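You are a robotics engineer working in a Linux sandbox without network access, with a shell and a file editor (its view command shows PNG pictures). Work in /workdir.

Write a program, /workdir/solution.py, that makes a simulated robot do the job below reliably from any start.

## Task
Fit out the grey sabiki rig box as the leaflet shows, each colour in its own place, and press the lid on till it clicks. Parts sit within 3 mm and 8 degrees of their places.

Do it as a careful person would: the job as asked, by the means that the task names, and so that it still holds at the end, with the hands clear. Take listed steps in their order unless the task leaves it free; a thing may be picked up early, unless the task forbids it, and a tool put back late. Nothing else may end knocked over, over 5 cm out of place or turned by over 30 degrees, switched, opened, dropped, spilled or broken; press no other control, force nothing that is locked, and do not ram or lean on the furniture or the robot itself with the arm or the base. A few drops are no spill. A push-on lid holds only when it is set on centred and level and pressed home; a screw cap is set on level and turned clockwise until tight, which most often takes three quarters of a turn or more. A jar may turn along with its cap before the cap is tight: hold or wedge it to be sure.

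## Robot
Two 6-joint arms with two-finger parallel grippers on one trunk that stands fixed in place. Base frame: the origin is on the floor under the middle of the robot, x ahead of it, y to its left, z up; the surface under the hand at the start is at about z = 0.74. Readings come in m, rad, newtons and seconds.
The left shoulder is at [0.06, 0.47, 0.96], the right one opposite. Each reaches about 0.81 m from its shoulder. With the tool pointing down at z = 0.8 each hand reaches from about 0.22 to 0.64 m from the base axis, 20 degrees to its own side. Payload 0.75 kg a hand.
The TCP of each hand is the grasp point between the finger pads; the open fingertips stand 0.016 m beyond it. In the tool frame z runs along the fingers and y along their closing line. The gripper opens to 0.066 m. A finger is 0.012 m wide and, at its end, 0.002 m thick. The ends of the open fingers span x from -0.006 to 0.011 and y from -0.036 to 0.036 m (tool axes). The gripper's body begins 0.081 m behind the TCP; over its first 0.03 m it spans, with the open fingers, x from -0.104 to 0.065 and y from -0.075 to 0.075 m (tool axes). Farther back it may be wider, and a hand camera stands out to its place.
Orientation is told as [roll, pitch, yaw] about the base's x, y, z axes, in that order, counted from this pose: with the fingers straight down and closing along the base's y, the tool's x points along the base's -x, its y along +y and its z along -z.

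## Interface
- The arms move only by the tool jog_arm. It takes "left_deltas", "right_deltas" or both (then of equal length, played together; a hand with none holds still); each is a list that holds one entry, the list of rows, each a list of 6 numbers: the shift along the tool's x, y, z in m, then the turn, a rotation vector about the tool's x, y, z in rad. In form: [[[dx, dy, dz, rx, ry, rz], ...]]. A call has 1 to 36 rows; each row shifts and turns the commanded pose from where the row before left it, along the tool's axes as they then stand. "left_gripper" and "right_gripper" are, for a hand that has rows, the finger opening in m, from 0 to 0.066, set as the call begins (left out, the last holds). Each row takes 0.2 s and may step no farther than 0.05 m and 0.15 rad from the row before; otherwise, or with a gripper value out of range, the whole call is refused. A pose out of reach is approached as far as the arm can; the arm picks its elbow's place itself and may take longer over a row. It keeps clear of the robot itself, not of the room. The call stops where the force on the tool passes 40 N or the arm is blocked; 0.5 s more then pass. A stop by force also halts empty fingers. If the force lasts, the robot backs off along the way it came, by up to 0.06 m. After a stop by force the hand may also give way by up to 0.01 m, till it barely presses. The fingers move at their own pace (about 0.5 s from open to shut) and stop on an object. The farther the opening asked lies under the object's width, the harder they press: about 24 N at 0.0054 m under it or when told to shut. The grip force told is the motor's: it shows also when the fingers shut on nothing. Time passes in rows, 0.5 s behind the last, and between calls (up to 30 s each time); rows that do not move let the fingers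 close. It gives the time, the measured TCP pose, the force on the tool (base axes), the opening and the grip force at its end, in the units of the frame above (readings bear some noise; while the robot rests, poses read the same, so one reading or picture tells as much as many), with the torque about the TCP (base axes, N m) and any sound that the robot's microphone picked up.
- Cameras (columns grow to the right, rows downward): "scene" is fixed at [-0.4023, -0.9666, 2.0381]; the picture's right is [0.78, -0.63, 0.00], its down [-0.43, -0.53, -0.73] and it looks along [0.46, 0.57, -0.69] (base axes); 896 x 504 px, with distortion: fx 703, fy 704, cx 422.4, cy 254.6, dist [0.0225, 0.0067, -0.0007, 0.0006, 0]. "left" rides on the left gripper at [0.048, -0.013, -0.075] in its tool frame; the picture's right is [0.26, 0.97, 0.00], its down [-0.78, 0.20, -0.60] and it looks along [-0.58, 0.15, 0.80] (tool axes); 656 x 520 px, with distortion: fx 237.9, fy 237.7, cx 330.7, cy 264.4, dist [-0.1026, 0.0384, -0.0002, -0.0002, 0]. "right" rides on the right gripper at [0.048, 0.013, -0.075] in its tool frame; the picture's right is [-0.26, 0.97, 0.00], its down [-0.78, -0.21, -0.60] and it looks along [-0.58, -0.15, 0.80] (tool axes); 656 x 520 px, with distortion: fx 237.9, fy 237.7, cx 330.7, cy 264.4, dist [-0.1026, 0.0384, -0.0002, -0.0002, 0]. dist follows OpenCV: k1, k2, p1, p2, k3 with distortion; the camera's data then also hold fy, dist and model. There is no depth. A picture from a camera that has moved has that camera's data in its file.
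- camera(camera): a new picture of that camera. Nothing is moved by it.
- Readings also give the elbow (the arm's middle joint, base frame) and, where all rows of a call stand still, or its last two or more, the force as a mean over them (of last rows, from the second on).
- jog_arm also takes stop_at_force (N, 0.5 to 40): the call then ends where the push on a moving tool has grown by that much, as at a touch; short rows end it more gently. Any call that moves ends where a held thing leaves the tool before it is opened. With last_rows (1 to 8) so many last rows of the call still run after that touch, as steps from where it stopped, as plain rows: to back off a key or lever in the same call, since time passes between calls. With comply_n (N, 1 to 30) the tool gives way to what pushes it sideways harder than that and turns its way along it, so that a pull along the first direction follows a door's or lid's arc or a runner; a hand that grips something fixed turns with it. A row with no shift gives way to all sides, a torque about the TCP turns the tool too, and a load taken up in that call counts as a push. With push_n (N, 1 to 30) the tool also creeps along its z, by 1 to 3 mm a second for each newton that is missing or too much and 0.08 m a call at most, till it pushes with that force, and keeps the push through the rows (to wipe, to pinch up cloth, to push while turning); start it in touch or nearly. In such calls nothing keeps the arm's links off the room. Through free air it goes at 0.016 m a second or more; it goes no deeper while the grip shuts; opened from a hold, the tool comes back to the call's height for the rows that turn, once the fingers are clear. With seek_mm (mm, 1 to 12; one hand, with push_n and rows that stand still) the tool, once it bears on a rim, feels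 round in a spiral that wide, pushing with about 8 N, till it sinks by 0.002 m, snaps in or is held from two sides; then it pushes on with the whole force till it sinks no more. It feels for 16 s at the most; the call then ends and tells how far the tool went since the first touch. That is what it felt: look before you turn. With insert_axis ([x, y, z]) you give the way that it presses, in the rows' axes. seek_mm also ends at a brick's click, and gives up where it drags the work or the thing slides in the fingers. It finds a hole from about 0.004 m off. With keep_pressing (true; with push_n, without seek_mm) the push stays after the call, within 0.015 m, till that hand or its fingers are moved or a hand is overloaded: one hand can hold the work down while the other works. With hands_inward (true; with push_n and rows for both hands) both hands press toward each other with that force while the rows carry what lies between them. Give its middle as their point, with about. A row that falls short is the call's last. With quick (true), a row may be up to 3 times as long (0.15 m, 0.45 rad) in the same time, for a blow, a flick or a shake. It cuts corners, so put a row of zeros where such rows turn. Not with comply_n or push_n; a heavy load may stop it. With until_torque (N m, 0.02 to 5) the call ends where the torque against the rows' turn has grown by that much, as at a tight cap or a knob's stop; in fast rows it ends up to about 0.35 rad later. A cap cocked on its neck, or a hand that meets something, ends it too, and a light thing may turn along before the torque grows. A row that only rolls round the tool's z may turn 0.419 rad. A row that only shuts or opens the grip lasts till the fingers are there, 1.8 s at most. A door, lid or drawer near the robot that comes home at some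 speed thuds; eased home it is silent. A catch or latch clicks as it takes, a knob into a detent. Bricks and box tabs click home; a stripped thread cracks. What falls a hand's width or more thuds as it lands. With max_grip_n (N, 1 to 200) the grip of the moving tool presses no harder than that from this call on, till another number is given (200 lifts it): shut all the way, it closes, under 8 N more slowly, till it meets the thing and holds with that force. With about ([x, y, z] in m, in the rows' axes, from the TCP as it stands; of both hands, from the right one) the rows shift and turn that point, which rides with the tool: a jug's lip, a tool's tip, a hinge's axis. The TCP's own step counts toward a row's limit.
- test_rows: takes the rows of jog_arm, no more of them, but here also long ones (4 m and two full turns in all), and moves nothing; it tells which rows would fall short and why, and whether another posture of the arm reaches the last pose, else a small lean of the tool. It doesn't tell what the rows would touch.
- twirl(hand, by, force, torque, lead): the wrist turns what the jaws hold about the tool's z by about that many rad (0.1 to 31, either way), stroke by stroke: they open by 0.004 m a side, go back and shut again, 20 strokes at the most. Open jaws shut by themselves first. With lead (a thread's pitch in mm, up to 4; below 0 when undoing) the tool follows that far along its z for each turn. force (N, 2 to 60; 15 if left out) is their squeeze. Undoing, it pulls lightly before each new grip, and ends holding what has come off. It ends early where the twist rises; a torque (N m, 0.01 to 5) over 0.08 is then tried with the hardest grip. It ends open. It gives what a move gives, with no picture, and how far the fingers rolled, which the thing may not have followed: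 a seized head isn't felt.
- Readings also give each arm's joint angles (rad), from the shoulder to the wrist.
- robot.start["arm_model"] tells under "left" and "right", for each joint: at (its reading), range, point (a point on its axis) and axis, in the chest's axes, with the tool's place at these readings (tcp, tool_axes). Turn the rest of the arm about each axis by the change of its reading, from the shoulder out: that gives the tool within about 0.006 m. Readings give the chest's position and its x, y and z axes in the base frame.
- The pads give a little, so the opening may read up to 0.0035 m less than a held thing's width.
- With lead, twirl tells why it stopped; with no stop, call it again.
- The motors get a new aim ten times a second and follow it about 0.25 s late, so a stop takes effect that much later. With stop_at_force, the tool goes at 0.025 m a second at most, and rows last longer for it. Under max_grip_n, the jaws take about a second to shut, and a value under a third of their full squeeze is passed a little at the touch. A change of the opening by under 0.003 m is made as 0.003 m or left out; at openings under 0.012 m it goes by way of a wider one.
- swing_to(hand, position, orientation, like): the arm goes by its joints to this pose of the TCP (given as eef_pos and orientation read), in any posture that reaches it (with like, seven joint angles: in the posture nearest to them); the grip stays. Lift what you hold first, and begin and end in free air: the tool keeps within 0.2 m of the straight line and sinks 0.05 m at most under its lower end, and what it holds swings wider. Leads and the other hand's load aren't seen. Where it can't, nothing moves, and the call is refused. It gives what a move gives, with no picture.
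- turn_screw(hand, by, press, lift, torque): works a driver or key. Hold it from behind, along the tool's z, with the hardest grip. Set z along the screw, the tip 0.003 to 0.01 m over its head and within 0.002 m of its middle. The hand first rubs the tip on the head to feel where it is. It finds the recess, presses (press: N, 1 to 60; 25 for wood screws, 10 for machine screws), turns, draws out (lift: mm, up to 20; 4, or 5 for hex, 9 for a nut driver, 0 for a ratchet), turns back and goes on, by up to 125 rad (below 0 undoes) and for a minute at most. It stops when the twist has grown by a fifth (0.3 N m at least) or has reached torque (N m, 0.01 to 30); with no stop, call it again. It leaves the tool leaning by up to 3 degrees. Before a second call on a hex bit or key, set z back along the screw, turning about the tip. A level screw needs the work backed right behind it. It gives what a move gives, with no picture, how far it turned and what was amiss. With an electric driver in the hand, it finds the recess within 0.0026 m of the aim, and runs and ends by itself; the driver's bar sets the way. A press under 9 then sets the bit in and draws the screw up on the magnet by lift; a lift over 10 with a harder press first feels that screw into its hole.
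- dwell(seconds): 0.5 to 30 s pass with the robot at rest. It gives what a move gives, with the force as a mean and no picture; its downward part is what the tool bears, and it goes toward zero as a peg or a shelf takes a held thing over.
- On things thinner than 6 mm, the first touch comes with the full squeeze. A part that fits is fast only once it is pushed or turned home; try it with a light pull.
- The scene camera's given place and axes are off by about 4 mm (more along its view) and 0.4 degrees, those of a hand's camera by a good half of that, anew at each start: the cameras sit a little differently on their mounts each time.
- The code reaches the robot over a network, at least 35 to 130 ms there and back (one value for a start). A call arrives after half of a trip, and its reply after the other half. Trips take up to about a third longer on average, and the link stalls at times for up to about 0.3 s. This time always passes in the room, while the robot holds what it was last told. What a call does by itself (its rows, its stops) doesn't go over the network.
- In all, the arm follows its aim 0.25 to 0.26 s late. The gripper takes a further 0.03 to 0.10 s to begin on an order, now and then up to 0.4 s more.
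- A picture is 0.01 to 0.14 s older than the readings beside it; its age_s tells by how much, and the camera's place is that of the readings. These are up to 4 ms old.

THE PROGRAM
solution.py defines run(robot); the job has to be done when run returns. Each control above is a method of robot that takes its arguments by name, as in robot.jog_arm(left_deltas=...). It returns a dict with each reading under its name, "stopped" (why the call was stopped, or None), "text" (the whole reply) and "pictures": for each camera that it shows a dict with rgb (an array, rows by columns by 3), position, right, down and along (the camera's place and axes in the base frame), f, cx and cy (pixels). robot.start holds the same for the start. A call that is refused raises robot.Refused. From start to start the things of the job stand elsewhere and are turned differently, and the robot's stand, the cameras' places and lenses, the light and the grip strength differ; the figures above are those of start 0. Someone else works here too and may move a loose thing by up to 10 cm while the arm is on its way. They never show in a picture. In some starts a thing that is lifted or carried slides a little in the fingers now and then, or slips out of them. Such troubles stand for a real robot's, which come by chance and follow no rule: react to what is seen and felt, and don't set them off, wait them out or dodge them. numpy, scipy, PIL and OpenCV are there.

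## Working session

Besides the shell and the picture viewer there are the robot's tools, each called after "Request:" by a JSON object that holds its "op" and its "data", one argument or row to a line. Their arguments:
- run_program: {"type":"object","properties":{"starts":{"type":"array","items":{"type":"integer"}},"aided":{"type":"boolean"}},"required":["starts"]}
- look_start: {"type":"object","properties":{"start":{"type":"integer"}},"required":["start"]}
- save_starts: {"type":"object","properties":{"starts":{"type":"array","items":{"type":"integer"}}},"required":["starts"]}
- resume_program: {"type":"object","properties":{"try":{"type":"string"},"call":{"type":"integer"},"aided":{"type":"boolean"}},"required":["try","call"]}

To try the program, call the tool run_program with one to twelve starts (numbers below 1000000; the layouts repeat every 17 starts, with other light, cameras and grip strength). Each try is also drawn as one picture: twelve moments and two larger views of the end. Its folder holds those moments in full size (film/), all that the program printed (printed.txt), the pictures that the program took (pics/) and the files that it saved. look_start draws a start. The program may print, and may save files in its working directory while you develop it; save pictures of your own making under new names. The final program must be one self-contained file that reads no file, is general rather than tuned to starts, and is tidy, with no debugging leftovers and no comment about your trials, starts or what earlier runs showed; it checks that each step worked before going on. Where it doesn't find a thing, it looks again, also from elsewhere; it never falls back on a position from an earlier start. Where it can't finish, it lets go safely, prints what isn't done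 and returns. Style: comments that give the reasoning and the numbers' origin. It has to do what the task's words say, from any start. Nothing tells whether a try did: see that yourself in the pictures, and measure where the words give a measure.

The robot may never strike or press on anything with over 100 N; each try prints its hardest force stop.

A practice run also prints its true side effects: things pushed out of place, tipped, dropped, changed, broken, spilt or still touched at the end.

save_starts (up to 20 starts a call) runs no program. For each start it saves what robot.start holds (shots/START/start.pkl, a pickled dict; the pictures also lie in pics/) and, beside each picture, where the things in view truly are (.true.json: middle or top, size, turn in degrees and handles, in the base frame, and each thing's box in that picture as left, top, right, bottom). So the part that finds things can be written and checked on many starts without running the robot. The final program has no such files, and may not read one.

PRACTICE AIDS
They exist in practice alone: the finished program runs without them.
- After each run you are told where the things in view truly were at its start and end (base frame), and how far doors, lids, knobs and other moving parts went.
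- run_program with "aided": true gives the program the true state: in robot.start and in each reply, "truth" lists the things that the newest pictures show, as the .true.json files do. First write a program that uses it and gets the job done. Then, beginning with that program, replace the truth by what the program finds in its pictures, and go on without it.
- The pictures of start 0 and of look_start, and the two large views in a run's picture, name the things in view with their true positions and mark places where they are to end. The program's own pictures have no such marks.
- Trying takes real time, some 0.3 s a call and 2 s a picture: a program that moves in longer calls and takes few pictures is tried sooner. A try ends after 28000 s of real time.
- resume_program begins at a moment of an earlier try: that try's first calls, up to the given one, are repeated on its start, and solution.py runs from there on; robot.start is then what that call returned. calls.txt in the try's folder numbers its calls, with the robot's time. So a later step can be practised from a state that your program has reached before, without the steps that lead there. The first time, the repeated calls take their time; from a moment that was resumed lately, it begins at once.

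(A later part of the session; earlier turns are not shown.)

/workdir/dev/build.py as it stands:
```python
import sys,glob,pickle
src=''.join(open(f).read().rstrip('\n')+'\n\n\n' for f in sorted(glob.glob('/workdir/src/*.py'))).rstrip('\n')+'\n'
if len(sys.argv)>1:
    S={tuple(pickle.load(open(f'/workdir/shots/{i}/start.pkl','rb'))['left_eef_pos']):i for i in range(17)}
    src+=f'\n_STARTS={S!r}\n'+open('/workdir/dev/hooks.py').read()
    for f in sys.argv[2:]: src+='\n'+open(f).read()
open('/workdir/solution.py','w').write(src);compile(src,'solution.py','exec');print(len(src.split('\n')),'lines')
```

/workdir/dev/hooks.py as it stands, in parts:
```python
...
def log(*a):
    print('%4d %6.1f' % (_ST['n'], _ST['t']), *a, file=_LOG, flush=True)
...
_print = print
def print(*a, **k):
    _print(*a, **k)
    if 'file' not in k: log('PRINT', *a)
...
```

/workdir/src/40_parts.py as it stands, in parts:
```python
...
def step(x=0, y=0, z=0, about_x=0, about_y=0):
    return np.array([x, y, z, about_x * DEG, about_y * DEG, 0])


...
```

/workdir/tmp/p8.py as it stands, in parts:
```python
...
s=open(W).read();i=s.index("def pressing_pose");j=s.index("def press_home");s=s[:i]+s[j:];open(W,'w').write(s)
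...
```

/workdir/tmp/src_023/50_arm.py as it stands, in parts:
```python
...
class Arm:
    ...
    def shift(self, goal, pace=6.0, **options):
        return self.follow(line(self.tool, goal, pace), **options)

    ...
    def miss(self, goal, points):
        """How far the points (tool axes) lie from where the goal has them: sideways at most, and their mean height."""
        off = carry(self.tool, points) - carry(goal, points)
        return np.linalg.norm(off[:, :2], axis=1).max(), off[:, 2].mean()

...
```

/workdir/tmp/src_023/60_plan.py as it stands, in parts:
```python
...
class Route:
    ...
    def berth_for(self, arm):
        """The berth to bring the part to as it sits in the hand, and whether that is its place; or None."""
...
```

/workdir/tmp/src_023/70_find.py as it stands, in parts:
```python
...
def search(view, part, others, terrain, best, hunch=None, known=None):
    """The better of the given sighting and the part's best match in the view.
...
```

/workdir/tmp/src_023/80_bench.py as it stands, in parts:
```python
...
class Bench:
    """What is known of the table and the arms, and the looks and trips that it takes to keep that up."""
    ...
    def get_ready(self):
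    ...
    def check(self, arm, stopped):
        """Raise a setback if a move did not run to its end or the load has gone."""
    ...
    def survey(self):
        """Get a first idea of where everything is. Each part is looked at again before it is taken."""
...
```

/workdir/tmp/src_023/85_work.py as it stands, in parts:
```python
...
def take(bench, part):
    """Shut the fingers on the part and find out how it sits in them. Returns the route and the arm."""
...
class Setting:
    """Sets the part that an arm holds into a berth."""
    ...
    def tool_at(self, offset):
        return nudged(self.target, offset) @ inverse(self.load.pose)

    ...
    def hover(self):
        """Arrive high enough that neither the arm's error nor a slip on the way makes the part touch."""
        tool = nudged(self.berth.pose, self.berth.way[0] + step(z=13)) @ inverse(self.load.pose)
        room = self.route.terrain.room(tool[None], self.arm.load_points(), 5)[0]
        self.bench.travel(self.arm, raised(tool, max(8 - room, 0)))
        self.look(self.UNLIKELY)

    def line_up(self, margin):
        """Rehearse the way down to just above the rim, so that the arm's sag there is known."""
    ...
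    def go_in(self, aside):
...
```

```bash
cd /workdir && dev/lg.sh 025 115 36 66 "look|travel" | cut -c1-130; dev/lg.sh 025 172 86 152 "look|travel" | cut -c1-130; cat dev/show.py; sed -n 256,275p src/20_vision.py
```

```text
36 look r score 0.65 news (-0.4 -1.8 0 | -0.2 -0.1 -0.1) off (1.1 -0.2 4.1 | 0 -0.3 0)
37 travel r [-11. -8. 78.] z [-0.1 0.5 -0.86] q [0.71 1.03 0.73 0.49 1.23 2.1 ]
38 look r score 0.67 news (0.6 -0.9 -0.2 | -0.1 -0.1 -0.1) off (1.1 0.8 -1.0 | 0 -0.2 -0.2)
41 look r score 0.59 * news (0.1 0.3 -1.7 | 0.1 -1.3 0.3) off (2.1 -1.5 -4.1 | 0.2 -1.6 1.2)
42 travel r [80. -260. 56.] z [-0. 0.5 -0.87] q [0.24 0.84 1.17 0.57 1.18 1.5 ]
43 look r score 0.39 ** news (-1.2 -0.5 -1.7 | -0.1 0.1 -0.1) off (0.6 -0.4 -2.0 | -0.1 0.2 0.3)
48 look r score 0.45 ** news (0.7 0.1 -0.1 | -0.1 0.4 -0.2) off (2.0 1.3 4.3 | 0.3 0.2 -0.1)
49 travel r [11. -190. 125.] z [0.64 0. -0.77] q [0.74 0.45 1.7 -0.86 0.71 1.34]
50 look r score 0.37 ** news (-2.5 1.8 0.1 | 0.4 -0.3 -0.2) off (-0.9 3.0 4.1 | 1.1 -0.5 -0.6)
51 travel r [19. -260. 131.] z [0.17 0. -0.98] q [0.48 0.51 1.42 -0.1 1.16 0.48]
52 look r score 0.34 ** news (0 0 0 | 0 0 0) off (0.7 1.1 0.7 | -0.1 0.1 -0.2)
53 travel r [11. -330. 125.] z [0.64 0. -0.77] q [0.44 0.25 2.04 -0.94 0.44 1.2 ]
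54 look r score 0.54 * news (2.5 -6.3 1.9 | -0.3 0.2 -1.0) off (1.2 -5.3 2.5 | -0.1 0.4 -0.8)
55 travel r [80. -255. 75.] z [0.03 0.39 -0.92] q [0.3 0.79 1.18 0.4 1.15 1.65]
56 look r score 0.50 ** news (-1.1 4.6 -2.1 | 0.3 0.9 0.3) off (-2.0 3.0 -5.4 | -0.4 1.2 0.2)
59 look r score 0.64 news (-0.4 0.5 0.2 | 0 0 0) off (-0.7 -0.5 -1.6 | -0.3 0 0.2)
60 travel r [-11. -8. 78.] z [-0. 0.33 -0.94] q [0.78 1.05 0.64 0.23 1.3 2.24]
61 look r score 0.39 ** news (0 0 0 | 0 0 0) off (-0.7 -0.2 -3.8 | -0.4 -0.1 0.1)
63 look r score 0.49 ** news (-1.4 -8.0 -6.9 | 2.0 -2.3 -3.7) off (-1.4 -9.1 -8.3 | 2.0 -2.1 -3.7)
65 look r score 0.53 * news (-3.8 -4.8 -1.3 | 0 -0.9 -0.1) off (-11.4 -10.1 3.1 | 0.6 -1.4 -0.1)
86 look r score 0.49 ** news (-2.7 2.9 2.8 | 0.8 -1.9 0.5) off (-1.8 1.2 0.6 | 0.7 -1.5 0.6)
87 travel r [-9. -9. 78.] z [08 0.5 -0.86] q [0.71 1.05 0.68 0.51 1.24 2.17]
88 look r score 0.50 ** news (3.6 2.6 3.6 | 0.3 -0.7 0.6) off (1.5 2.1 -0.3 | -0.2 -0.3 0.9)
90 look r score 0.52 news (1.6 0 0.6 | 0 0 -0.1) off (0.4 1.1 -1.1 | -0.3 0.4 0)
93 look r score 0.53 * news (2.7 0 0.1 | 0.1 -0.3 0) off (1.4 -0.1 -2.5 | 0 -1.0 1.2)
94 travel r [80. -259. 58.] z [-0. 0.5 -0.87] q [0.24 0.83 1.19 0.59 1.14 1.57]
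95 look r score 0.48 ** news (2.0 14.3 5.3 | -0.1 3.4 -0.3) off (2.8 13.6 5.4 | -0.2 3.2 -0.3)
100 look r score 0.51 news (1.4 -0.2 1.1 | -0.2 -0.2 0.1) off (2.3 1.2 1.5 | -0.2 -0.2 0.4)
101 travel r [79. -259. 75.] z [0.02 0.38 -0.92] q [0.27 0.74 1.27 0.45 1.07 1.62]
102 look r score 0.46 ** news (-0.9 0.5 -0.4 | -0.1 0.1 0.4) off (-1.3 2.1 -2.5 | 0 0.2 0.6)
105 look r score 0.65 news (0.1 -0.9 -0.4 | 0 0.1 -0.2) off (0.3 0.3 -1.1 | 0 0.3 0.1)
106 travel r [-11. -7. 78.] z [0. 0.34 -0.94] q [0.77 0.97 0.79 0.28 1.17 2.26]
107 look r score 0.57 ** news (7.9 -6.9 -2.5 | -0.1 -1.8 -1.8) off (6.3 -6.9 -4.7 | -0.5 -1.3 -1.7)
109 look r score 0.53 news (0.6 0.1 0.8 | 0.1 -0.1 0) off (-1.0 1.0 1.2 | 0.2 0 0)
111 look r score 0.52 news (0.2 -0.2 -0.5 | 0 0 0) off (-0.4 -1.7 -1.8 | 0 0 -0.1)
119 look r score 0.52 ** news (0.8 -4.8 1.0 | -0.3 -0.1 -0.6) off (3.9 -4.0 7.4 | 0.1 -0.6 -0.6)
120 travel r [-87. 57. 123.] z [0.71 0. -0.71] q [1.22 0.93 0.81 -0.75 1.2 1.44]
121 look r score 0.43 ** news (2.5 -5.3 -6.9 | -2.3 0.6 -2.3) off (1.9 -3.0 -3.8 | -1.3 0.4 -2.4)
122 travel r [-79. -13. 133.] z [0.26 0. -0.97] q [1. 0.76 0.9 -0.17 1.31 1. ]
123 look r score 0.43 ** news (0.5 1.6 1.4 | 0.2 0.8 0.3) off (1.2 2.8 15.7 | 1.3 0 0.1)
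124 travel r [-7. -83. 132.] z [0.17 0. -0.98] q [0.8 0.81 0.88 09 1.34 0.79]
125 look r score 0.49 ** news (-0.5 0.2 0 | 0.1 -0.2 -0.2) off (-0.5 0 -2.8 | -0.1 0.1 -0.3)
126 travel r [-7. -9. 78.] z [08 0.5 -0.86] q [0.71 0.98 0.83 0.55 1.13 2.09]
127 look r score 0.48 ** news (-0.9 1.0 1.3 | 0.6 -0.4 -0.1) off (-1.9 0 -2.2 | 0.2 -0.2 0.3)
129 look r score 0.53 news (-0.1 -1.0 -1.0 | -0.2 -0.1 -0.1) off (-0.5 -2.3 -2.9 | -0.3 0.2 0.1)
130 travel r [-10. -9. 78.] z [-0.11 0.5 -0.86] q [0.71 1. 0.78 0.56 1.18 2.11]
131 look r score 0.50 news (-0.9 0.7 -0.2 | 0.1 0 0) off (-0.4 0.7 -2.5 | 0.1 -0.1 0.2)
134 look r score 0.50 ** news (-1.0 -0.1 -2.6 | 0.3 -2.6 0.4) off (1.0 0.3 -1.4 | 0.5 -3.3 1.1)
135 travel r [80. -259. 59.] z [0. 0.51 -0.86] q [0.24 0.88 1.11 0.59 1.19 1.57]
136 look r score 0.55 ** news (6.6 11.1 0.9 | 0.5 3.7 1.5) off (9.2 9.6 -0.4 | 0 4.0 1.4)
141 look r score 0.56 * news (0.6 0.3 -3.0 | 0.2 0.3 0.4) off (2.7 1.6 -0.9 | 0.2 -0.2 0.7)
142 travel r [80. -257. 75.] z [0.01 0.38 -0.92] q [0.28 0.75 1.24 0.45 1.07 1.64]
143 look r score 0.53 * news (0 1.8 -1.7 | 0.4 0 0.3) off (1.4 2.6 -2.5 | 0.6 -0.2 0.4)
146 look r score 0.62 news (-0.5 0.8 0.8 | 0.1 -0.1 0.1) off (0.2 1.2 0.7 | 0.3 -0.2 0.2)
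147 travel r [-11. -7. 80.] z [-0. 0.34 -0.94] q [0.77 0.96 0.76 0.29 1.18 2.26]
148 look r score 0.53 * news (8.3 -3.7 5.5 | 0.4 -1.1 -2.5) off (6.9 -3.1 6.8 | 0.5 -1.3 -2.4)
150 look r score 0.56 news (0.3 0.5 1.2 | -0.1 -0.2 -0.1) off (-0.6 1.4 1.4 | 0 -0.1 0)
152 look r score 0.52 news (0.2 0.2 0 | 0.3 0.2 -0.2) off (-0.3 0.3 0.3 | 0.4 0.2 -0.3)
# show.py run start n[,n..] [scale] [crop]: pictures with the believed edges
exec(open('/workdir/dev/lib.py').read())
def load_view(folder,rec):
    fs=sorted(glob.glob(f'{folder}/pics/*_{rec["side"]}.png'));R=rec
    return fs
def views(folder):
    R=pickle.load(open(folder+'/rec.pkl','rb'))['looks'];out={}
    for side in('left','right'):
        fs=sorted(glob.glob(f'{folder}/pics/*_{side}.png'),key=lambda f:int(f.split('/')[-1].split('_')[0]))[3:]
        for f,r in zip(fs,[r for r in R if r['side']==side]): r['file']=f;out[r['n']]=r
    return out
def make(r):
    j=json.load(open(r['file'][:-3]+'json'));j['rgb']=cv2.imread(r['file'])[:,:,::-1];v=View(j);v.pose=r['pose']
    parts=[p for g in leaflet_steps() for p in g]
    for p,(n,T) in zip(parts,r['parts']): p.pose=T
    v.load=None
    if r['load']:
        c=[p for p in parts if p.name==r['load']];held=r['tool']@r['in_hand']
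        v.load=c[r.get('which') or 0] if len(c)>1 else c[0];v.load.pose=held
    v.fingers=[Body(sh,r['tool']@pose(s*r['gap']/2*Y)) for s,sh in FINGERS.items()];v.hand=v.fingers
    v.parts=parts;v.fix=[Body(kit_shape())]+[Body(EASEL,T) for T in r['easel']];v.rec=r
    return v
if __name__=='__main__' and len(sys.argv)>3:
    V=views(f'/workdir/runs/{sys.argv[1]}_start{sys.argv[2]}');sc=float(sys.argv[4]) if len(sys.argv)>4 else 1
    crop=list(map(int,sys.argv[5].split(','))) if len(sys.argv)>5 else [0,0,656,520];ims=[];plain=len(sys.argv)>6
    for n in map(int,sys.argv[3].split(',')):
        v=make(V[n]);P=[p for p in v.parts if p.pose is not None]
        im=(cv2.resize(v.rgb[:,:,::-1]/255,None,fx=sc,fy=sc,interpolation=cv2.INTER_CUBIC).clip(0,1)**.75*255).astype(np.uint8)
        for bodies,others,col in(() if plain else((v.fix[:1],P,(0,255,0)),(P,v.fix,(255,0,255)))):
            for u in v.pixels(Edges(v,bodies,others,3000,shun=v.fingers).points): x,y=np.round((u+.5)*sc-.5).astype(int);im[y:y+1+(sc>2.5),x:x+1+(sc>2.5)]=col
        im=im[int(crop[1]*sc):int(crop[3]*sc),int(crop[0]*sc):int(crop[2]*sc)].copy();cv2.putText(im,str(n),(5,18),0,.6,(0,255,255),1);ims.append(im)
    sheet(ims,max(1,min(len(ims),int(1500//ims[0].shape[1]))))
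def fit_camera(view, bodies, others, frame, cov, shun=()):
    """Correct the view's pose by bodies that are known to stand still.

    The camera rides on the frame, as do the shunned bodies (the fingers and what they hold);
    all are moved. Returns the match of the frame.
    """
    def ride(world_motion):
        back = inverse(world_motion)
        view.pose = back @ view.pose
        for body in shun:
            body.pose = back @ body.pose
        return back

    now = ride(align(view, bodies, others, frame, cov, shun=shun).pose @ inverse(frame)) @ frame
    edges = Edges(view, bodies, others, 1500, shun=shun)
    match = refine([edges], now, np.zeros(6), cov, (4, 2.5), prior=now @ inverse(frame) @ now)
    match.pose = ride(match.pose @ inverse(now)) @ now
    return match
```

```bash
cd /workdir && cat > tmp/t27.py <<'EOF'
import glob,re,sys,numpy as np
tot=0;S=[]
for f in sorted(sum([glob.glob('runs/%s_*'%r) for r in sys.argv[1:]],[])):
    k={'l':0,'r':0};ev=[];sc=[];last=''
    for l in open(f+'/log.txt'):
        m=re.search(r'^ *(\d+).* look (\w) score ([\d.]+) (\**) *news \((.*?)\)',l)
        if ' pick ' in l: last=l.split(' pick ')[1].split(' (')[0][:8]
        if m:
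            k[m[2]]+=1;n=np.array([float(x) for x in m[5].replace('|','').split()])
            if k[m[2]]>4:
                tot+=1;sc.append(float(m[3]));d,a=np.linalg.norm(n[:3]),np.linalg.norm(n[3:])
                if d>5 or a>1.2 or float(m[3])<0.42: ev.append('%s%s %s %s%s %.0f/%.1f'%(m[1],m[2],last,m[3],m[4],d,a))
    print(f[5:].replace('_start',':'),'med %.2f p10 %.2f'%(np.median(sc),np.percentile(sc,10)),'; '.join(ev)[:260])
print(tot)
EOF
python3 tmp/t27.py 020 022 023
```

```text
020:153 med 0.68 p10 0.55 128r snap car 0.00** 0/0.0; 131r snap car 0.00** 0/0.0
020:154 med 0.64 p10 0.53 
020:155 med 0.63 p10 0.51 
020:156 med 0.62 p10 0.50 
020:157 med 0.64 p10 0.53 274r blue win 0.41** 1/0.1
020:158 med 0.67 p10 0.54 
020:159 med 0.67 p10 0.56 
020:160 med 0.65 p10 0.56 
020:161 med 0.60 p10 0.52 
020:162 med 0.68 p10 0.59 
020:163 med 0.65 p10 0.52 282r lid 0.35** 0/0.1
020:164 med 0.67 p10 0.55 
022:160 med 0.64 p10 0.53 
022:165 med 0.66 p10 0.56 
022:166 med 0.64 p10 0.54 121r long div 0.65* 6/1.4
022:167 med 0.66 p10 0.52 216r short di 0.50** 6/0.9
022:168 med 0.67 p10 0.59 
022:169 med 0.66 p10 0.54 
022:170 med 0.66 p10 0.55 130r snap car 0.00** 0/0.0; 133r snap car 0.00** 0/0.0
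022:171 med 0.63 p10 0.51 332l sinker r 0.41** 0/0.0
022:172 med 0.68 p10 0.58 
022:173 med 0.68 p10 0.58 
022:174 med 0.66 p10 0.55 
022:175 med 0.65 p10 0.54 
023:167 med 0.65 p10 0.55 
023:171 med 0.66 p10 0.56 
023:176 med 0.65 p10 0.54 
023:177 med 0.67 p10 0.56 
023:178 med 0.66 p10 0.54 
023:179 med 0.63 p10 0.53 
023:180 med 0.67 p10 0.55 
023:181 med 0.65 p10 0.54 
023:182 med 0.66 p10 0.55 
023:183 med 0.65 p10 0.57 
023:184 med 0.69 p10 0.61 
023:185 med 0.67 p10 0.59 
3590
```

```bash
cd /workdir && cat > tmp/t28.py <<'EOF'
import glob,re,sys,numpy as np,collections
A=collections.defaultdict(list)
for f in sorted(sum([glob.glob('runs/%s_*'%r) for r in sys.argv[1:]],[])):
    k={'l':0,'r':0};last='';prev=''
    for l in open(f+'/log.txt'):
        m=re.search(r'^ *(\d+).* look (\w) score ([\d.]+) (\**) *news \((.*?)\)',l)
        if ' pick ' in l: last=re.sub(r'\d+ mm |\w+ (?=winder|bead)','',l.split(' pick ')[1].split(' (')[0]).strip()
        if m:
            k[m[2]]+=1;n=np.array([float(x) for x in m[5].replace('|','').split()])
            if k[m[2]]>4:
                A[last,'bound' if ' fingers ' in prev else 'free'].append((float(m[3]),len(m[4]),np.linalg.norm(n[:3]),np.linalg.norm(n[3:])))
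        prev=l
for k,a in sorted(A.items()):
    a=np.array(a);print(k,len(a),'score med %.2f p5 %.2f'%(np.median(a[:,0]),np.percentile(a[:,0],5)),'loosened %.0f%%'%(100*(a[:,1]>0).mean()),'shift 50/95/max %.1f %.1f %.1f'%tuple(np.percentile(a[:,2],[50,95,100])),'angle %.1f %.1f %.1f'%tuple(np.percentile(a[:,3],[50,95,100])))
EOF
python3 tmp/t28.py 020 022 023; python3 dev/show.py 025 115 61,63 1
```

```text
('', 'free') 3 score med 0.79 p5 0.78 loosened 0% shift 50/95/max 2.2 2.9 3.0 angle 0.1 0.2 0.2
('bead tube', 'bound') 78 score med 0.65 p5 0.52 loosened 6% shift 50/95/max 0.5 1.0 1.6 angle 0.1 0.1 0.2
('bead tube', 'free') 392 score med 0.62 p5 0.50 loosened 6% shift 50/95/max 0.6 1.2 2.3 angle 0.1 0.2 0.4
('lid', 'bound') 36 score med 0.73 p5 0.68 loosened 0% shift 50/95/max 0.5 1.0 1.1 angle 0.1 0.2 0.2
('lid', 'free') 139 score med 0.72 p5 0.52 loosened 4% shift 50/95/max 0.6 1.3 1.8 angle 0.1 0.2 0.2
('long divider', 'bound') 16 score med 0.72 p5 0.67 loosened 0% shift 50/95/max 0.8 1.3 1.3 angle 0.1 0.2 0.2
('long divider', 'free') 165 score med 0.69 p5 0.63 loosened 1% shift 50/95/max 0.8 2.2 5.9 angle 0.1 0.3 1.4
('short divider', 'bound') 75 score med 0.64 p5 0.54 loosened 3% shift 50/95/max 0.6 1.2 1.8 angle 0.1 0.2 1.0
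('short divider', 'free') 250 score med 0.62 p5 0.49 loosened 8% shift 50/95/max 0.8 1.8 5.5 angle 0.1 0.3 0.9
('sinker', 'bound') 150 score med 0.68 p5 0.63 loosened 1% shift 50/95/max 0.5 0.9 1.5 angle 0.1 0.2 0.2
('sinker', 'free') 493 score med 0.61 p5 0.51 loosened 3% shift 50/95/max 0.7 1.4 4.0 angle 0.1 0.2 0.5
('sinker rack', 'bound') 13 score med 0.69 p5 0.63 loosened 0% shift 50/95/max 0.7 1.1 1.3 angle 0.1 0.2 0.2
('sinker rack', 'free') 145 score med 0.69 p5 0.50 loosened 6% shift 50/95/max 0.8 2.4 4.7 angle 0.1 0.3 0.9
('sinker rack None', 'free') 163 score med 0.64 p5 0.47 loosened 8% shift 50/95/max 0.5 0.9 1.5 angle 0.1 0.2 0.2
('snap carton', 'bound') 42 score med 0.66 p5 0.52 loosened 5% shift 50/95/max 0.5 1.2 1.4 angle 0.1 0.2 0.3
('snap carton', 'free') 178 score med 0.62 p5 0.46 loosened 11% shift 50/95/max 0.6 1.5 2.5 angle 0.1 0.3 0.5
('winder', 'bound') 287 score med 0.67 p5 0.54 loosened 3% shift 50/95/max 0.6 1.1 1.4 angle 0.1 0.2 0.3
('winder', 'free') 965 score med 0.65 p5 0.53 loosened 1% shift 50/95/max 0.6 1.2 2.0 angle 0.1 0.2 0.3
```

View /workdir/tmp/a.png

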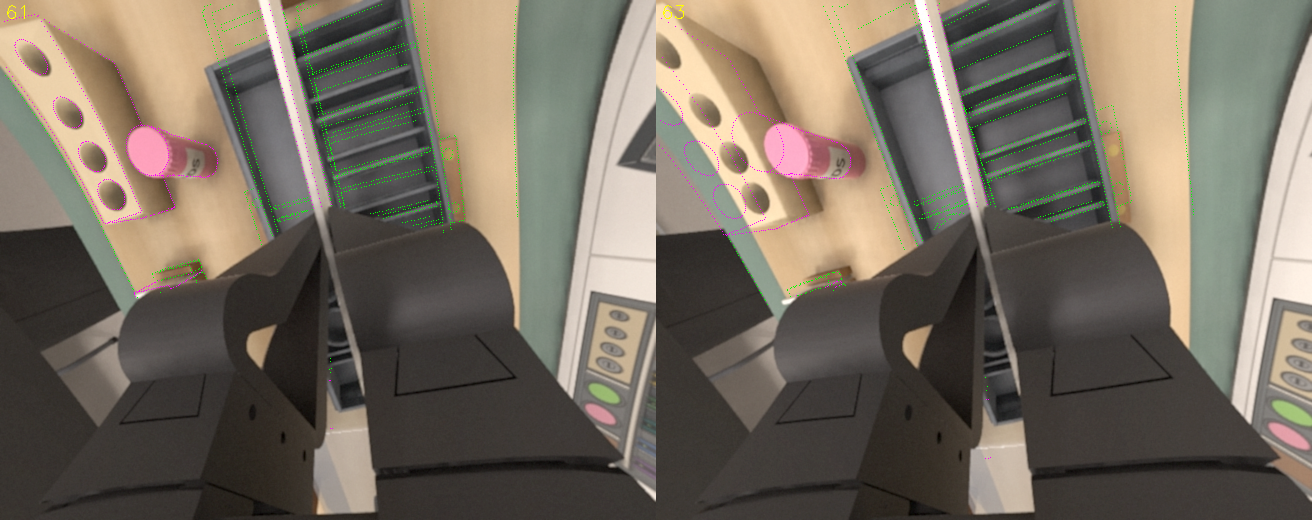

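```bash
cd /workdir; for r in 012 013 016 017 020 022 023; do grep -H "PRINT.*slipped out" runs/${r}_*/log.txt | sed -E 's/runs\/([0-9]+)_start([0-9]+)\/log.txt: *([0-9]+).*PRINT (.*): it slipped.*/\1:\2@\3 \4;/' | tr '\n' ' '; echo; done; python3 - <<'EOF'
import glob,re,collections
C=collections.defaultdict(list);N=collections.Counter()
for f in sorted(glob.glob('runs/017_*')+glob.glob('runs/02[023]_*')):
    last='';first=False
    for l in open(f+'/log.txt'):
        if ' pick ' in l: last=re.sub(r'\d+ mm |\w+ (?=winder|bead)','',l.split(' pick ')[1].split(' (')[0]).strip();first=True
        if ' load ' in l and first:
            first=False;N[last]+=1
            if 'SLIPPED' in l: C[last].append(f[5:].replace('_start',':')+re.search(r'from grip (\(.*?\))',l)[1])
for k in N: print(k,N[k],len(C[k]),' '.join(C[k][:6]))
EOF
```

```text
012:9@75 lid; 
013:106@212 snap carton; 
016:119@87 12 mm sinker; 016:133@352 lid; 016:134@26 sinker rack; 
017:139@64 12 mm sinker; 017:151@49 14 mm sinker; 017:152@151 snap carton; 
020:157@42 16 mm sinker; 020:163@274 lid; 020:163@294 lid; 
022:166@62 12 mm sinker; 022:166@146 short divider; 022:167@26 sinker rack; 022:167@236 snap carton; 022:172@26 sinker rack; 022:172@156 12 mm sinker; 
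023:185@73 10 mm sinker; 
sinker rack 51 0 
sinker 190 1 020:159(-1.1 0.1 -0.6 | -0.1 -5.7 0.0)
long divider 47 0 
short divider 94 0 
snap carton 53 1 022:165(-6.1 0.1 5.8 | -0.0 -7.7 0.2)
bead tube 96 1 017:140(2.8 0.1 9.8 | 0.6 22.8 0.7)
winder 371 0 
lid 44 1 017:150(-4.0 0.2 10.9 | 0.0 0.4 0.1)
```

```bash
cd /workdir && cat > dev/e8.py <<'EOF'
def _way(v):
    ys,zs,xb={'A':(-0.9,(20.5,17.5),0),'B':(-0.9,(22.5,19.5),0),'C':(-0.2,(22.5,19.5),-0.5)}[v]
    return [step(x,y,z,about_x=-2.8) for x,y,z in ((0,ys,28),(0,ys,zs[0]),(xb,2.2,zs[1]),(xb,2.2,10))]+[step(xb,0.5,2)]
def experiment(robot):
    b=Bench(robot);b.get_ready();b.survey()
    p=[p for p in b.parts if p.name=='long divider'][0]
    route,arm=take(b,p);berth,final=route.berth_for(arm);res=[]
    order='ABC' if _ST['n']%3==0 else 'BCA' if _ST['n']%3==1 else 'CAB'
    try:
        for v in order*4:
            berth.way=_way(v);s=Setting(b,arm,route,berth,final)
            s.hover();s.line_up(s.UNLIKELY);log('VARIANT',v)
            ok=s.go_in(step())
            high=s.miss(step())[1]
            if ok: b.check(arm,arm.shift(s.tool_at(step(z=28)),pace=4))
            res.append(v+('+' if ok and high<6 else '?' if ok else '-'))
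    except (Setback,Slid) as e: res.append(repr(e))
    _print(arm.side,' '.join(res))
EOF
python3 dev/build.py dev dev/e8.py
```

```text
2512 lines
```

Request:
{"op": "run_program", "data": {
  "starts": [167,179,172,154,115,176,177,161]
}}

```text
start 167: the program ran to its end; ended at 302 s after 147 calls; force stops 0; side effects: rb long is still touched; picture: runs/026_start167/film.png
truly, at the start (base frame, m): sinker rack middle [0.34, 0.085, 0.773], turned -90.0 degrees; thinnest pencil sinker middle [0.325, 0.24, 0.783], turned -90.0 degrees; thin pencil sinker middle [0.325, 0.32, 0.783], turned -90.0 degrees; thick pencil sinker middle [0.325, 0.2, 0.783], turned -90.0 degrees; thickest pencil sinker middle [0.325, 0.28, 0.783], turned -90.0 degrees; long divider middle [0.56, -0.24, 0.774], turned -90.0 degrees; short divider middle [0.34, -0.01, 0.775], turned -90.0 degrees; short divider middle [0.34, -0.055, 0.775], turned -90.0 degrees; green bead tube middle [0.335, -0.133, 0.781], turned 31.0 degrees; pink bead tube middle [0.384, 0.087, 0.781], turned 61.0 degrees; snap carton middle [0.341, -0.087, 0.782], turned 94.0 degrees; red rig winder middle [0.465, 0.229, 0.784], turned 0.0 degrees; orange rig winder middle [0.465, 0.331, 0.784], turned 0.0 degrees; yellow rig winder middle [0.465, 0.161, 0.784], turned 0.0 degrees; green rig winder middle [0.465, 0.297, 0.784], turned 0.0 degrees; teal rig winder middle [0.465, 0.365, 0.784], turned 0.0 degrees
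truly, at the end (base frame, m): sinker rack middle [0.34, 0.085, 0.773], turned -90.0 degrees; thick pencil sinker middle [0.325, 0.2, 0.783], turned -90.0 degrees; long divider middle [0.471, 0.01, 0.81], turned -91.0 degrees; short divider middle [0.34, -0.01, 0.775], turned -90.0 degrees; short divider middle [0.34, -0.055, 0.775], turned -90.0 degrees; green bead tube middle [0.335, -0.133, 0.781], turned 31.0 degrees; pink bead tube middle [0.384, 0.087, 0.781], turned 61.0 degrees; snap carton middle [0.341, -0.087, 0.782], turned 94.0 degrees; red rig winder middle [0.465, 0.229, 0.784], turned 0.0 degrees; orange rig winder middle [0.465, 0.331, 0.784], turned 0.0 degrees; yellow rig winder middle [0.465, 0.161, 0.784], turned 0.0 degrees; green rig winder middle [0.465, 0.297, 0.784], turned 0.0 degrees; teal rig winder middle [0.465, 0.365, 0.784], turned 0.0 degrees; blue rig winder middle [0.465, 0.195, 0.784], turned 0.0 degrees; purple rig winder middle [0.465, 0.263, 0.784], turned 0.0 degrees; rig box lid middle [0.355, -0.269, 0.789], turned -1.0 degrees
right A+ B+ C+ A? B? C- A- B- C- A? B- C-

start 179: the program ran to its end; ended at 323 s after 151 calls; force stops 0; side effects: rb long is still touched; picture: runs/026_start179/film.png
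truly, at the start (base frame, m): sinker rack middle [0.38, 0.062, 0.773], turned -78.0 degrees; thinnest pencil sinker middle [0.325, 0.24, 0.783], turned -90.0 degrees; thin pencil sinker middle [0.325, 0.32, 0.783], turned -90.0 degrees; thick pencil sinker middle [0.325, 0.2, 0.783], turned -90.0 degrees; thickest pencil sinker middle [0.325, 0.28, 0.783], turned -90.0 degrees; long divider middle [0.56, -0.24, 0.774], turned -90.0 degrees; short divider middle [0.34, -0.01, 0.775], turned -90.0 degrees; short divider middle [0.34, -0.055, 0.775], turned -90.0 degrees; green bead tube middle [0.35, -0.153, 0.781], turned 69.0 degrees; pink bead tube middle [0.376, -0.22, 0.781], turned 177.0 degrees; snap carton middle [0.385, -0.03, 0.782], turned -2.0 degrees; red rig winder middle [0.465, 0.229, 0.784], turned 0.0 degrees; orange rig winder middle [0.465, 0.331, 0.784], turned 0.0 degrees; yellow rig winder middle [0.465, 0.161, 0.784], turned 0.0 degrees; green rig winder middle [0.465, 0.297, 0.784], turned 0.0 degrees; teal rig winder middle [0.465, 0.365, 0.784], turned 0.0 degrees
truly, at the end (base frame, m): sinker rack middle [0.38, 0.062, 0.773], turned -78.0 degrees; thinnest pencil sinker middle [0.325, 0.24, 0.783], turned -90.0 degrees; thin pencil sinker middle [0.325, 0.32, 0.783], turned -90.0 degrees; thick pencil sinker middle [0.325, 0.2, 0.783], turned -90.0 degrees; thickest pencil sinker middle [0.325, 0.28, 0.783], turned -90.0 degrees; long divider middle [0.47, 0.01, 0.809], turned -89.0 degrees; short divider middle [0.34, -0.01, 0.775], turned -90.0 degrees; short divider middle [0.34, -0.055, 0.775], turned -90.0 degrees; green bead tube middle [0.35, -0.153, 0.781], turned 69.0 degrees; pink bead tube middle [0.376, -0.22, 0.781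], turned 177.0 degrees; snap carton middle [0.385, -0.03, 0.782], turned -2.0 degrees; red rig winder middle [0.465, 0.229, 0.784], turned 0.0 degrees; orange rig winder middle [0.465, 0.331, 0.784], turned 0.0 degrees; yellow rig winder middle [0.465, 0.161, 0.784], turned 0.0 degrees; green rig winder middle [0.465, 0.297, 0.784], turned 0.0 degrees; teal rig winder middle [0.465, 0.365, 0.784], turned 0.0 degrees
right C+ A? B? C? A? B? C? A- B? C? A- B?

start 172: the program ran to its end; ended at 290 s after 142 calls; force stops 0; side effects: rb long is still touched; picture: runs/026_start172/film.png
truly, at the start (base frame, m): sinker rack middle [0.328, 0.04, 0.773], turned -24.0 degrees; thinnest pencil sinker middle [0.325, 0.24, 0.783], turned -90.0 degrees; thin pencil sinker middle [0.325, 0.32, 0.783], turned -90.0 degrees; thick pencil sinker middle [0.325, 0.2, 0.783], turned -90.0 degrees; thickest pencil sinker middle [0.325, 0.28, 0.783], turned -90.0 degrees; long divider middle [0.56, -0.24, 0.774], turned -90.0 degrees; short divider middle [0.34, -0.01, 0.775], turned -90.0 degrees; short divider middle [0.34, -0.055, 0.775], turned -90.0 degrees; green bead tube middle [0.32, -0.171, 0.781], turned 0.0 degrees; pink bead tube middle [0.573, 0.06, 0.781], turned 85.0 degrees; snap carton middle [0.368, -0.157, 0.782], turned 12.0 degrees; red rig winder middle [0.465, 0.229, 0.784], turned 0.0 degrees; orange rig winder middle [0.465, 0.331, 0.784], turned 0.0 degrees; yellow rig winder middle [0.465, 0.161, 0.784], turned 0.0 degrees; green rig winder middle [0.465, 0.297, 0.784], turned 0.0 degrees; teal rig winder middle [0.465, 0.365, 0.784], turned 0.0 degrees
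truly, at the end (base frame, m): sinker rack middle [0.328, 0.04, 0.773], turned -24.0 degrees; thinnest pencil sinker middle [0.325, 0.24, 0.783], turned -90.0 degrees; thin pencil sinker middle [0.325, 0.32, 0.783], turned -90.0 degrees; thick pencil sinker middle [0.325, 0.2, 0.783], turned -90.0 degrees; thickest pencil sinker middle [0.325, 0.28, 0.783], turned -90.0 degrees; long divider middle [0.469, 0.01, 0.808], turned -90.0 degrees; short divider middle [0.34, -0.01, 0.775], turned -90.0 degrees; short divider middle [0.34, -0.055, 0.775], turned -90.0 degrees; green bead tube middle [0.32, -0.171, 0.781], turned 0.0 degrees; pink bead tube middle [0.573, 0.06, 0.781], turned 85.0 degrees; snap carton middle [0.368, -0.157, 0.782], turned 12.0 degrees; red rig winder middle [0.465, 0.229, 0.785], turned 0.0 degrees; orange rig winder middle [0.465, 0.331, 0.785], turned 0.0 degrees; yellow rig winder middle [0.465, 0.161, 0.785], turned 0.0 degrees; green rig winder middle [0.465, 0.297, 0.785], turned 0.0 degrees; teal rig winder middle [0.465, 0.365, 0.785], turned 180.0 degrees
right A- B+ C+ A+ B+ C+ A+ B+ C+ A+ B+ C+

start 154: the program ran to its end; ended at 297 s after 141 calls; force stops 0; side effects: rb long is still touched; picture: runs/026_start154/film.png
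truly, at the start (base frame, m): sinker rack middle [0.34, 0.135, 0.773], turned -90.0 degrees; thinnest pencil sinker middle [0.325, 0.29, 0.783], turned -90.0 degrees; thin pencil sinker middle [0.325, 0.37, 0.783], turned -90.0 degrees; thick pencil sinker middle [0.325, 0.25, 0.783], turned -90.0 degrees; thickest pencil sinker middle [0.325, 0.33, 0.783], turned -90.0 degrees; long divider middle [0.56, -0.19, 0.774], turned -90.0 degrees; short divider middle [0.34, 0.04, 0.775], turned -90.0 degrees; short divider middle [0.34, -0.005, 0.775], turned -90.0 degrees; green bead tube middle [0.318, -0.162, 0.781], turned -38.0 degrees; pink bead tube middle [0.372, -0.164, 0.781], turned -87.0 degrees; snap carton middle [0.567, -0.044, 0.782], turned -113.0 degrees; red rig winder middle [0.465, 0.279, 0.784], turned 0.0 degrees; orange rig winder middle [0.465, 0.381, 0.784], turned 0.0 degrees; yellow rig winder middle [0.465, 0.211, 0.784], turned 0.0 degrees; green rig winder middle [0.465, 0.347, 0.784], turned 0.0 degrees; teal rig winder middle [0.465, 0.415, 0.784], turned 0.0 degrees
truly, at the end (base frame, m): sinker rack middle [0.34, 0.135, 0.773], turned -90.0 degrees; thinnest pencil sinker middle [0.325, 0.29, 0.783], turned -90.0 degrees; thin pencil sinker middle [0.325, 0.37, 0.783], turned -90.0 degrees; thick pencil sinker middle [0.325, 0.25, 0.783], turned -90.0 degrees; thickest pencil sinker middle [0.325, 0.33, 0.783], turned -90.0 degrees; long divider middle [0.47, 0.06, 0.812], turned -91.0 degrees; short divider middle [0.34, 0.04, 0.775], turned -90.0 degrees; short divider middle [0.34, -0.005, 0.775], turned -90.0 degrees; pink bead tube middle [0.372, -0.164, 0.781], turned -87.0 degrees; snap carton middle [0.567, -0.044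, 0.782], turned -113.0 degrees; red rig winder middle [0.465, 0.279, 0.785], turned 0.0 degrees; orange rig winder middle [0.465, 0.381, 0.785], turned 0.0 degrees; yellow rig winder middle [0.465, 0.211, 0.785], turned 0.0 degrees; green rig winder middle [0.465, 0.347, 0.785], turned 0.0 degrees; teal rig winder middle [0.465, 0.415, 0.785], turned 0.0 degrees; blue rig winder middle [0.465, 0.245, 0.785], turned 0.0 degrees
right C+ A? B? C+ A- B+ C+ A+ B? C- A- B-

start 115: the program ran to its end; ended at 288 s after 134 calls; force stops 0; side effects: rb long is still touched; picture: runs/026_start115/film.png
truly, at the start (base frame, m): sinker rack middle [0.34, 0.085, 0.773], turned -90.0 degrees; thinnest pencil sinker middle [0.325, 0.24, 0.783], turned -90.0 degrees; thin pencil sinker middle [0.325, 0.32, 0.783], turned -90.0 degrees; thick pencil sinker middle [0.325, 0.2, 0.783], turned -90.0 degrees; thickest pencil sinker middle [0.325, 0.28, 0.783], turned -90.0 degrees; long divider middle [0.56, -0.24, 0.774], turned -90.0 degrees; short divider middle [0.34, -0.01, 0.775], turned -90.0 degrees; short divider middle [0.34, -0.055, 0.775], turned -90.0 degrees; green bead tube middle [0.364, -0.159, 0.781], turned 25.0 degrees; pink bead tube middle [0.388, 0.063, 0.781], turned -6.0 degrees; snap carton middle [0.365, -0.268, 0.782], turned 59.0 degrees; red rig winder middle [0.465, 0.229, 0.784], turned 0.0 degrees; orange rig winder middle [0.465, 0.331, 0.784], turned 0.0 degrees; yellow rig winder middle [0.465, 0.161, 0.784], turned 0.0 degrees; green rig winder middle [0.465, 0.297, 0.784], turned 0.0 degrees; teal rig winder middle [0.465, 0.365, 0.784], turned 0.0 degrees
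truly, at the end (base frame, m): sinker rack middle [0.34, 0.085, 0.773], turned -90.0 degrees; thinnest pencil sinker middle [0.325, 0.24, 0.783], turned -90.0 degrees; thin pencil sinker middle [0.325, 0.32, 0.783], turned -90.0 degrees; thick pencil sinker middle [0.325, 0.2, 0.783], turned -90.0 degrees; thickest pencil sinker middle [0.325, 0.28, 0.783], turned -90.0 degrees; long divider middle [0.472, 0.011, 0.811], turned -90.0 degrees; short divider middle [0.34, -0.01, 0.775], turned -90.0 degrees; short divider middle [0.34, -0.055, 0.775], turned -90.0 degrees; green bead tube middle [0.364, -0.159, 0.781], turned 25.0 degrees; pink bead tube middle [0.388, 0.063, 0.781], turned -5.0 degrees; snap carton middle [0.365, -0.268, 0.782], turned 59.0 degrees; red rig winder middle [0.465, 0.229, 0.785], turned 0.0 degrees; orange rig winder middle [0.465, 0.331, 0.785], turned 0.0 degrees; yellow rig winder middle [0.465, 0.161, 0.785], turned 0.0 degrees; green rig winder middle [0.465, 0.297, 0.785], turned 0.0 degrees; teal rig winder middle [0.465, 0.365, 0.785], turned 0.0 degrees
right A+ B+ C? A+ B? C? A? B+ C+ A- B+ C+

start 176: the program ran to its end; ended at 311 s after 154 calls; force stops 0; side effects: rb long is still touched; picture: runs/026_start176/film.png
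truly, at the start (base frame, m): sinker rack middle [0.351, 0.075, 0.773], turned -95.0 degrees; thinnest pencil sinker middle [0.325, 0.24, 0.783], turned -90.0 degrees; thin pencil sinker middle [0.325, 0.32, 0.783], turned -90.0 degrees; thick pencil sinker middle [0.325, 0.2, 0.783], turned -90.0 degrees; thickest pencil sinker middle [0.325, 0.28, 0.783], turned -90.0 degrees; long divider middle [0.56, -0.24, 0.774], turned -90.0 degrees; short divider middle [0.34, -0.01, 0.775], turned -90.0 degrees; short divider middle [0.34, -0.055, 0.775], turned -90.0 degrees; green bead tube middle [0.606, -0.225, 0.763], turned 88.0 degrees; pink bead tube middle [0.358, -0.081, 0.781], turned 178.0 degrees; snap carton middle [0.368, -0.203, 0.782], turned -64.0 degrees; red rig winder middle [0.465, 0.229, 0.784], turned 0.0 degrees; orange rig winder middle [0.465, 0.331, 0.784], turned 0.0 degrees; yellow rig winder middle [0.465, 0.161, 0.784], turned 0.0 degrees; green rig winder middle [0.465, 0.297, 0.784], turned 0.0 degrees; teal rig winder middle [0.465, 0.365, 0.784], turned 0.0 degrees
truly, at the end (base frame, m): sinker rack middle [0.351, 0.075, 0.773], turned -95.0 degrees; thinnest pencil sinker middle [0.325, 0.24, 0.783], turned -90.0 degrees; thin pencil sinker middle [0.325, 0.32, 0.783], turned -90.0 degrees; thick pencil sinker middle [0.325, 0.2, 0.783], turned -90.0 degrees; thickest pencil sinker middle [0.325, 0.28, 0.783], turned -90.0 degrees; long divider middle [0.471, 0.013, 0.814], turned -90.0 degrees; short divider middle [0.34, -0.01, 0.775], turned -90.0 degrees; short divider middle [0.34, -0.055, 0.775], turned -90.0 degrees; green bead tube middle [0.606, -0.225, 0.763], turned 88.0 degrees; pink bead tube middle [0.358, -0.081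, 0.781], turned 178.0 degrees; snap carton middle [0.368, -0.203, 0.782], turned -64.0 degrees; red rig winder middle [0.465, 0.229, 0.785], turned 0.0 degrees; orange rig winder middle [0.465, 0.331, 0.785], turned 0.0 degrees; yellow rig winder middle [0.465, 0.161, 0.785], turned 0.0 degrees; green rig winder middle [0.465, 0.297, 0.785], turned 0.0 degrees; teal rig winder middle [0.465, 0.365, 0.785], turned 0.0 degrees
right A+ B+ C+ A+ B? C- A? B? C? A? B? C?

start 177: the program ran to its end; ended at 291 s after 138 calls; force stops 0; side effects: rb long is still touched; picture: runs/026_start177/film.png
truly, at the start (base frame, m): sinker rack middle [0.388, 0.02, 0.773], turned 92.0 degrees; thinnest pencil sinker middle [0.325, 0.24, 0.783], turned -90.0 degrees; thin pencil sinker middle [0.325, 0.32, 0.783], turned -90.0 degrees; thick pencil sinker middle [0.325, 0.2, 0.783], turned -90.0 degrees; thickest pencil sinker middle [0.325, 0.28, 0.783], turned -90.0 degrees; long divider middle [0.56, -0.24, 0.774], turned -90.0 degrees; short divider middle [0.34, -0.01, 0.775], turned -90.0 degrees; short divider middle [0.34, -0.055, 0.775], turned -90.0 degrees; green bead tube middle [0.317, -0.097, 0.781], turned -87.0 degrees; pink bead tube middle [0.357, -0.115, 0.781], turned -143.0 degrees; snap carton middle [0.351, -0.248, 0.782], turned -155.0 degrees; red rig winder middle [0.465, 0.229, 0.784], turned 0.0 degrees; orange rig winder middle [0.465, 0.331, 0.784], turned 0.0 degrees; yellow rig winder middle [0.465, 0.161, 0.784], turned 0.0 degrees; green rig winder middle [0.465, 0.297, 0.784], turned 0.0 degrees; teal rig winder middle [0.465, 0.365, 0.784], turned 0.0 degrees
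truly, at the end (base frame, m): sinker rack middle [0.388, 0.02, 0.773], turned 92.0 degrees; thinnest pencil sinker middle [0.325, 0.24, 0.783], turned -90.0 degrees; thin pencil sinker middle [0.325, 0.32, 0.783], turned -90.0 degrees; thick pencil sinker middle [0.325, 0.2, 0.783], turned -90.0 degrees; thickest pencil sinker middle [0.325, 0.28, 0.783], turned -90.0 degrees; long divider middle [0.468, 0.009, 0.807], turned -90.0 degrees; short divider middle [0.34, -0.01, 0.775], turned -90.0 degrees; short divider middle [0.34, -0.055, 0.775], turned -90.0 degrees; green bead tube middle [0.316, -0.097, 0.781], turned -87.0 degrees; pink bead tube middle [0.357, -0.115, 0.781], turned -143.0 degrees; snap carton middle [0.35, -0.248, 0.782], turned -155.0 degrees; red rig winder middle [0.465, 0.229, 0.785], turned 0.0 degrees; orange rig winder middle [0.465, 0.331, 0.785], turned 0.0 degrees; yellow rig winder middle [0.465, 0.161, 0.785], turned 0.0 degrees; green rig winder middle [0.465, 0.297, 0.785], turned 180.0 degrees; teal rig winder middle [0.465, 0.365, 0.785], turned 0.0 degrees
right B+ C+ A+ B+ C+ A- B+ C+ A+ B+ C+ A+

start 161: the program ran to its end; ended at 297 s after 140 calls; force stops 0; side effects: rb long is still touched; picture: runs/026_start161/film.png
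truly, at the start (base frame, m): sinker rack middle [0.34, 0.135, 0.773], turned -90.0 degrees; thinnest pencil sinker middle [0.325, 0.29, 0.783], turned -90.0 degrees; thin pencil sinker middle [0.325, 0.37, 0.783], turned -90.0 degrees; thick pencil sinker middle [0.325, 0.25, 0.783], turned -90.0 degrees; thickest pencil sinker middle [0.325, 0.33, 0.783], turned -90.0 degrees; long divider middle [0.56, -0.19, 0.774], turned -90.0 degrees; short divider middle [0.34, 0.04, 0.775], turned -90.0 degrees; short divider middle [0.34, -0.005, 0.775], turned -90.0 degrees; green bead tube middle [0.324, -0.128, 0.781], turned 10.0 degrees; pink bead tube middle [0.564, 0.101, 0.781], turned 34.0 degrees; snap carton middle [0.331, -0.083, 0.782], turned -105.0 degrees; red rig winder middle [0.465, 0.279, 0.784], turned 0.0 degrees; orange rig winder middle [0.465, 0.381, 0.784], turned 0.0 degrees; yellow rig winder middle [0.465, 0.211, 0.784], turned 0.0 degrees; green rig winder middle [0.465, 0.347, 0.784], turned 0.0 degrees; teal rig winder middle [0.465, 0.415, 0.784], turned 0.0 degrees
truly, at the end (base frame, m): sinker rack middle [0.34, 0.135, 0.773], turned -90.0 degrees; thinnest pencil sinker middle [0.325, 0.29, 0.783], turned -90.0 degrees; thick pencil sinker middle [0.325, 0.25, 0.783], turned -90.0 degrees; thickest pencil sinker middle [0.325, 0.33, 0.783], turned -90.0 degrees; long divider middle [0.471, 0.061, 0.812], turned -89.0 degrees; short divider middle [0.34, 0.04, 0.775], turned -90.0 degrees; short divider middle [0.34, -0.005, 0.775], turned -90.0 degrees; green bead tube middle [0.324, -0.128, 0.781], turned 10.0 degrees; pink bead tube middle [0.564, 0.101, 0.781], turned 34.0 degrees; snap carton middle [0.331, -0.083, 0.782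], turned -105.0 degrees; red rig winder middle [0.465, 0.279, 0.785], turned 0.0 degrees; orange rig winder middle [0.465, 0.381, 0.785], turned 0.0 degrees; yellow rig winder middle [0.465, 0.211, 0.785], turned 0.0 degrees; green rig winder middle [0.465, 0.347, 0.785], turned 0.0 degrees; teal rig winder middle [0.465, 0.415, 0.785], turned 0.0 degrees; blue rig winder middle [0.465, 0.245, 0.785], turned 0.0 degrees
right A+ B+ C- A+ B- C? A? B? C? A? B? C?
```

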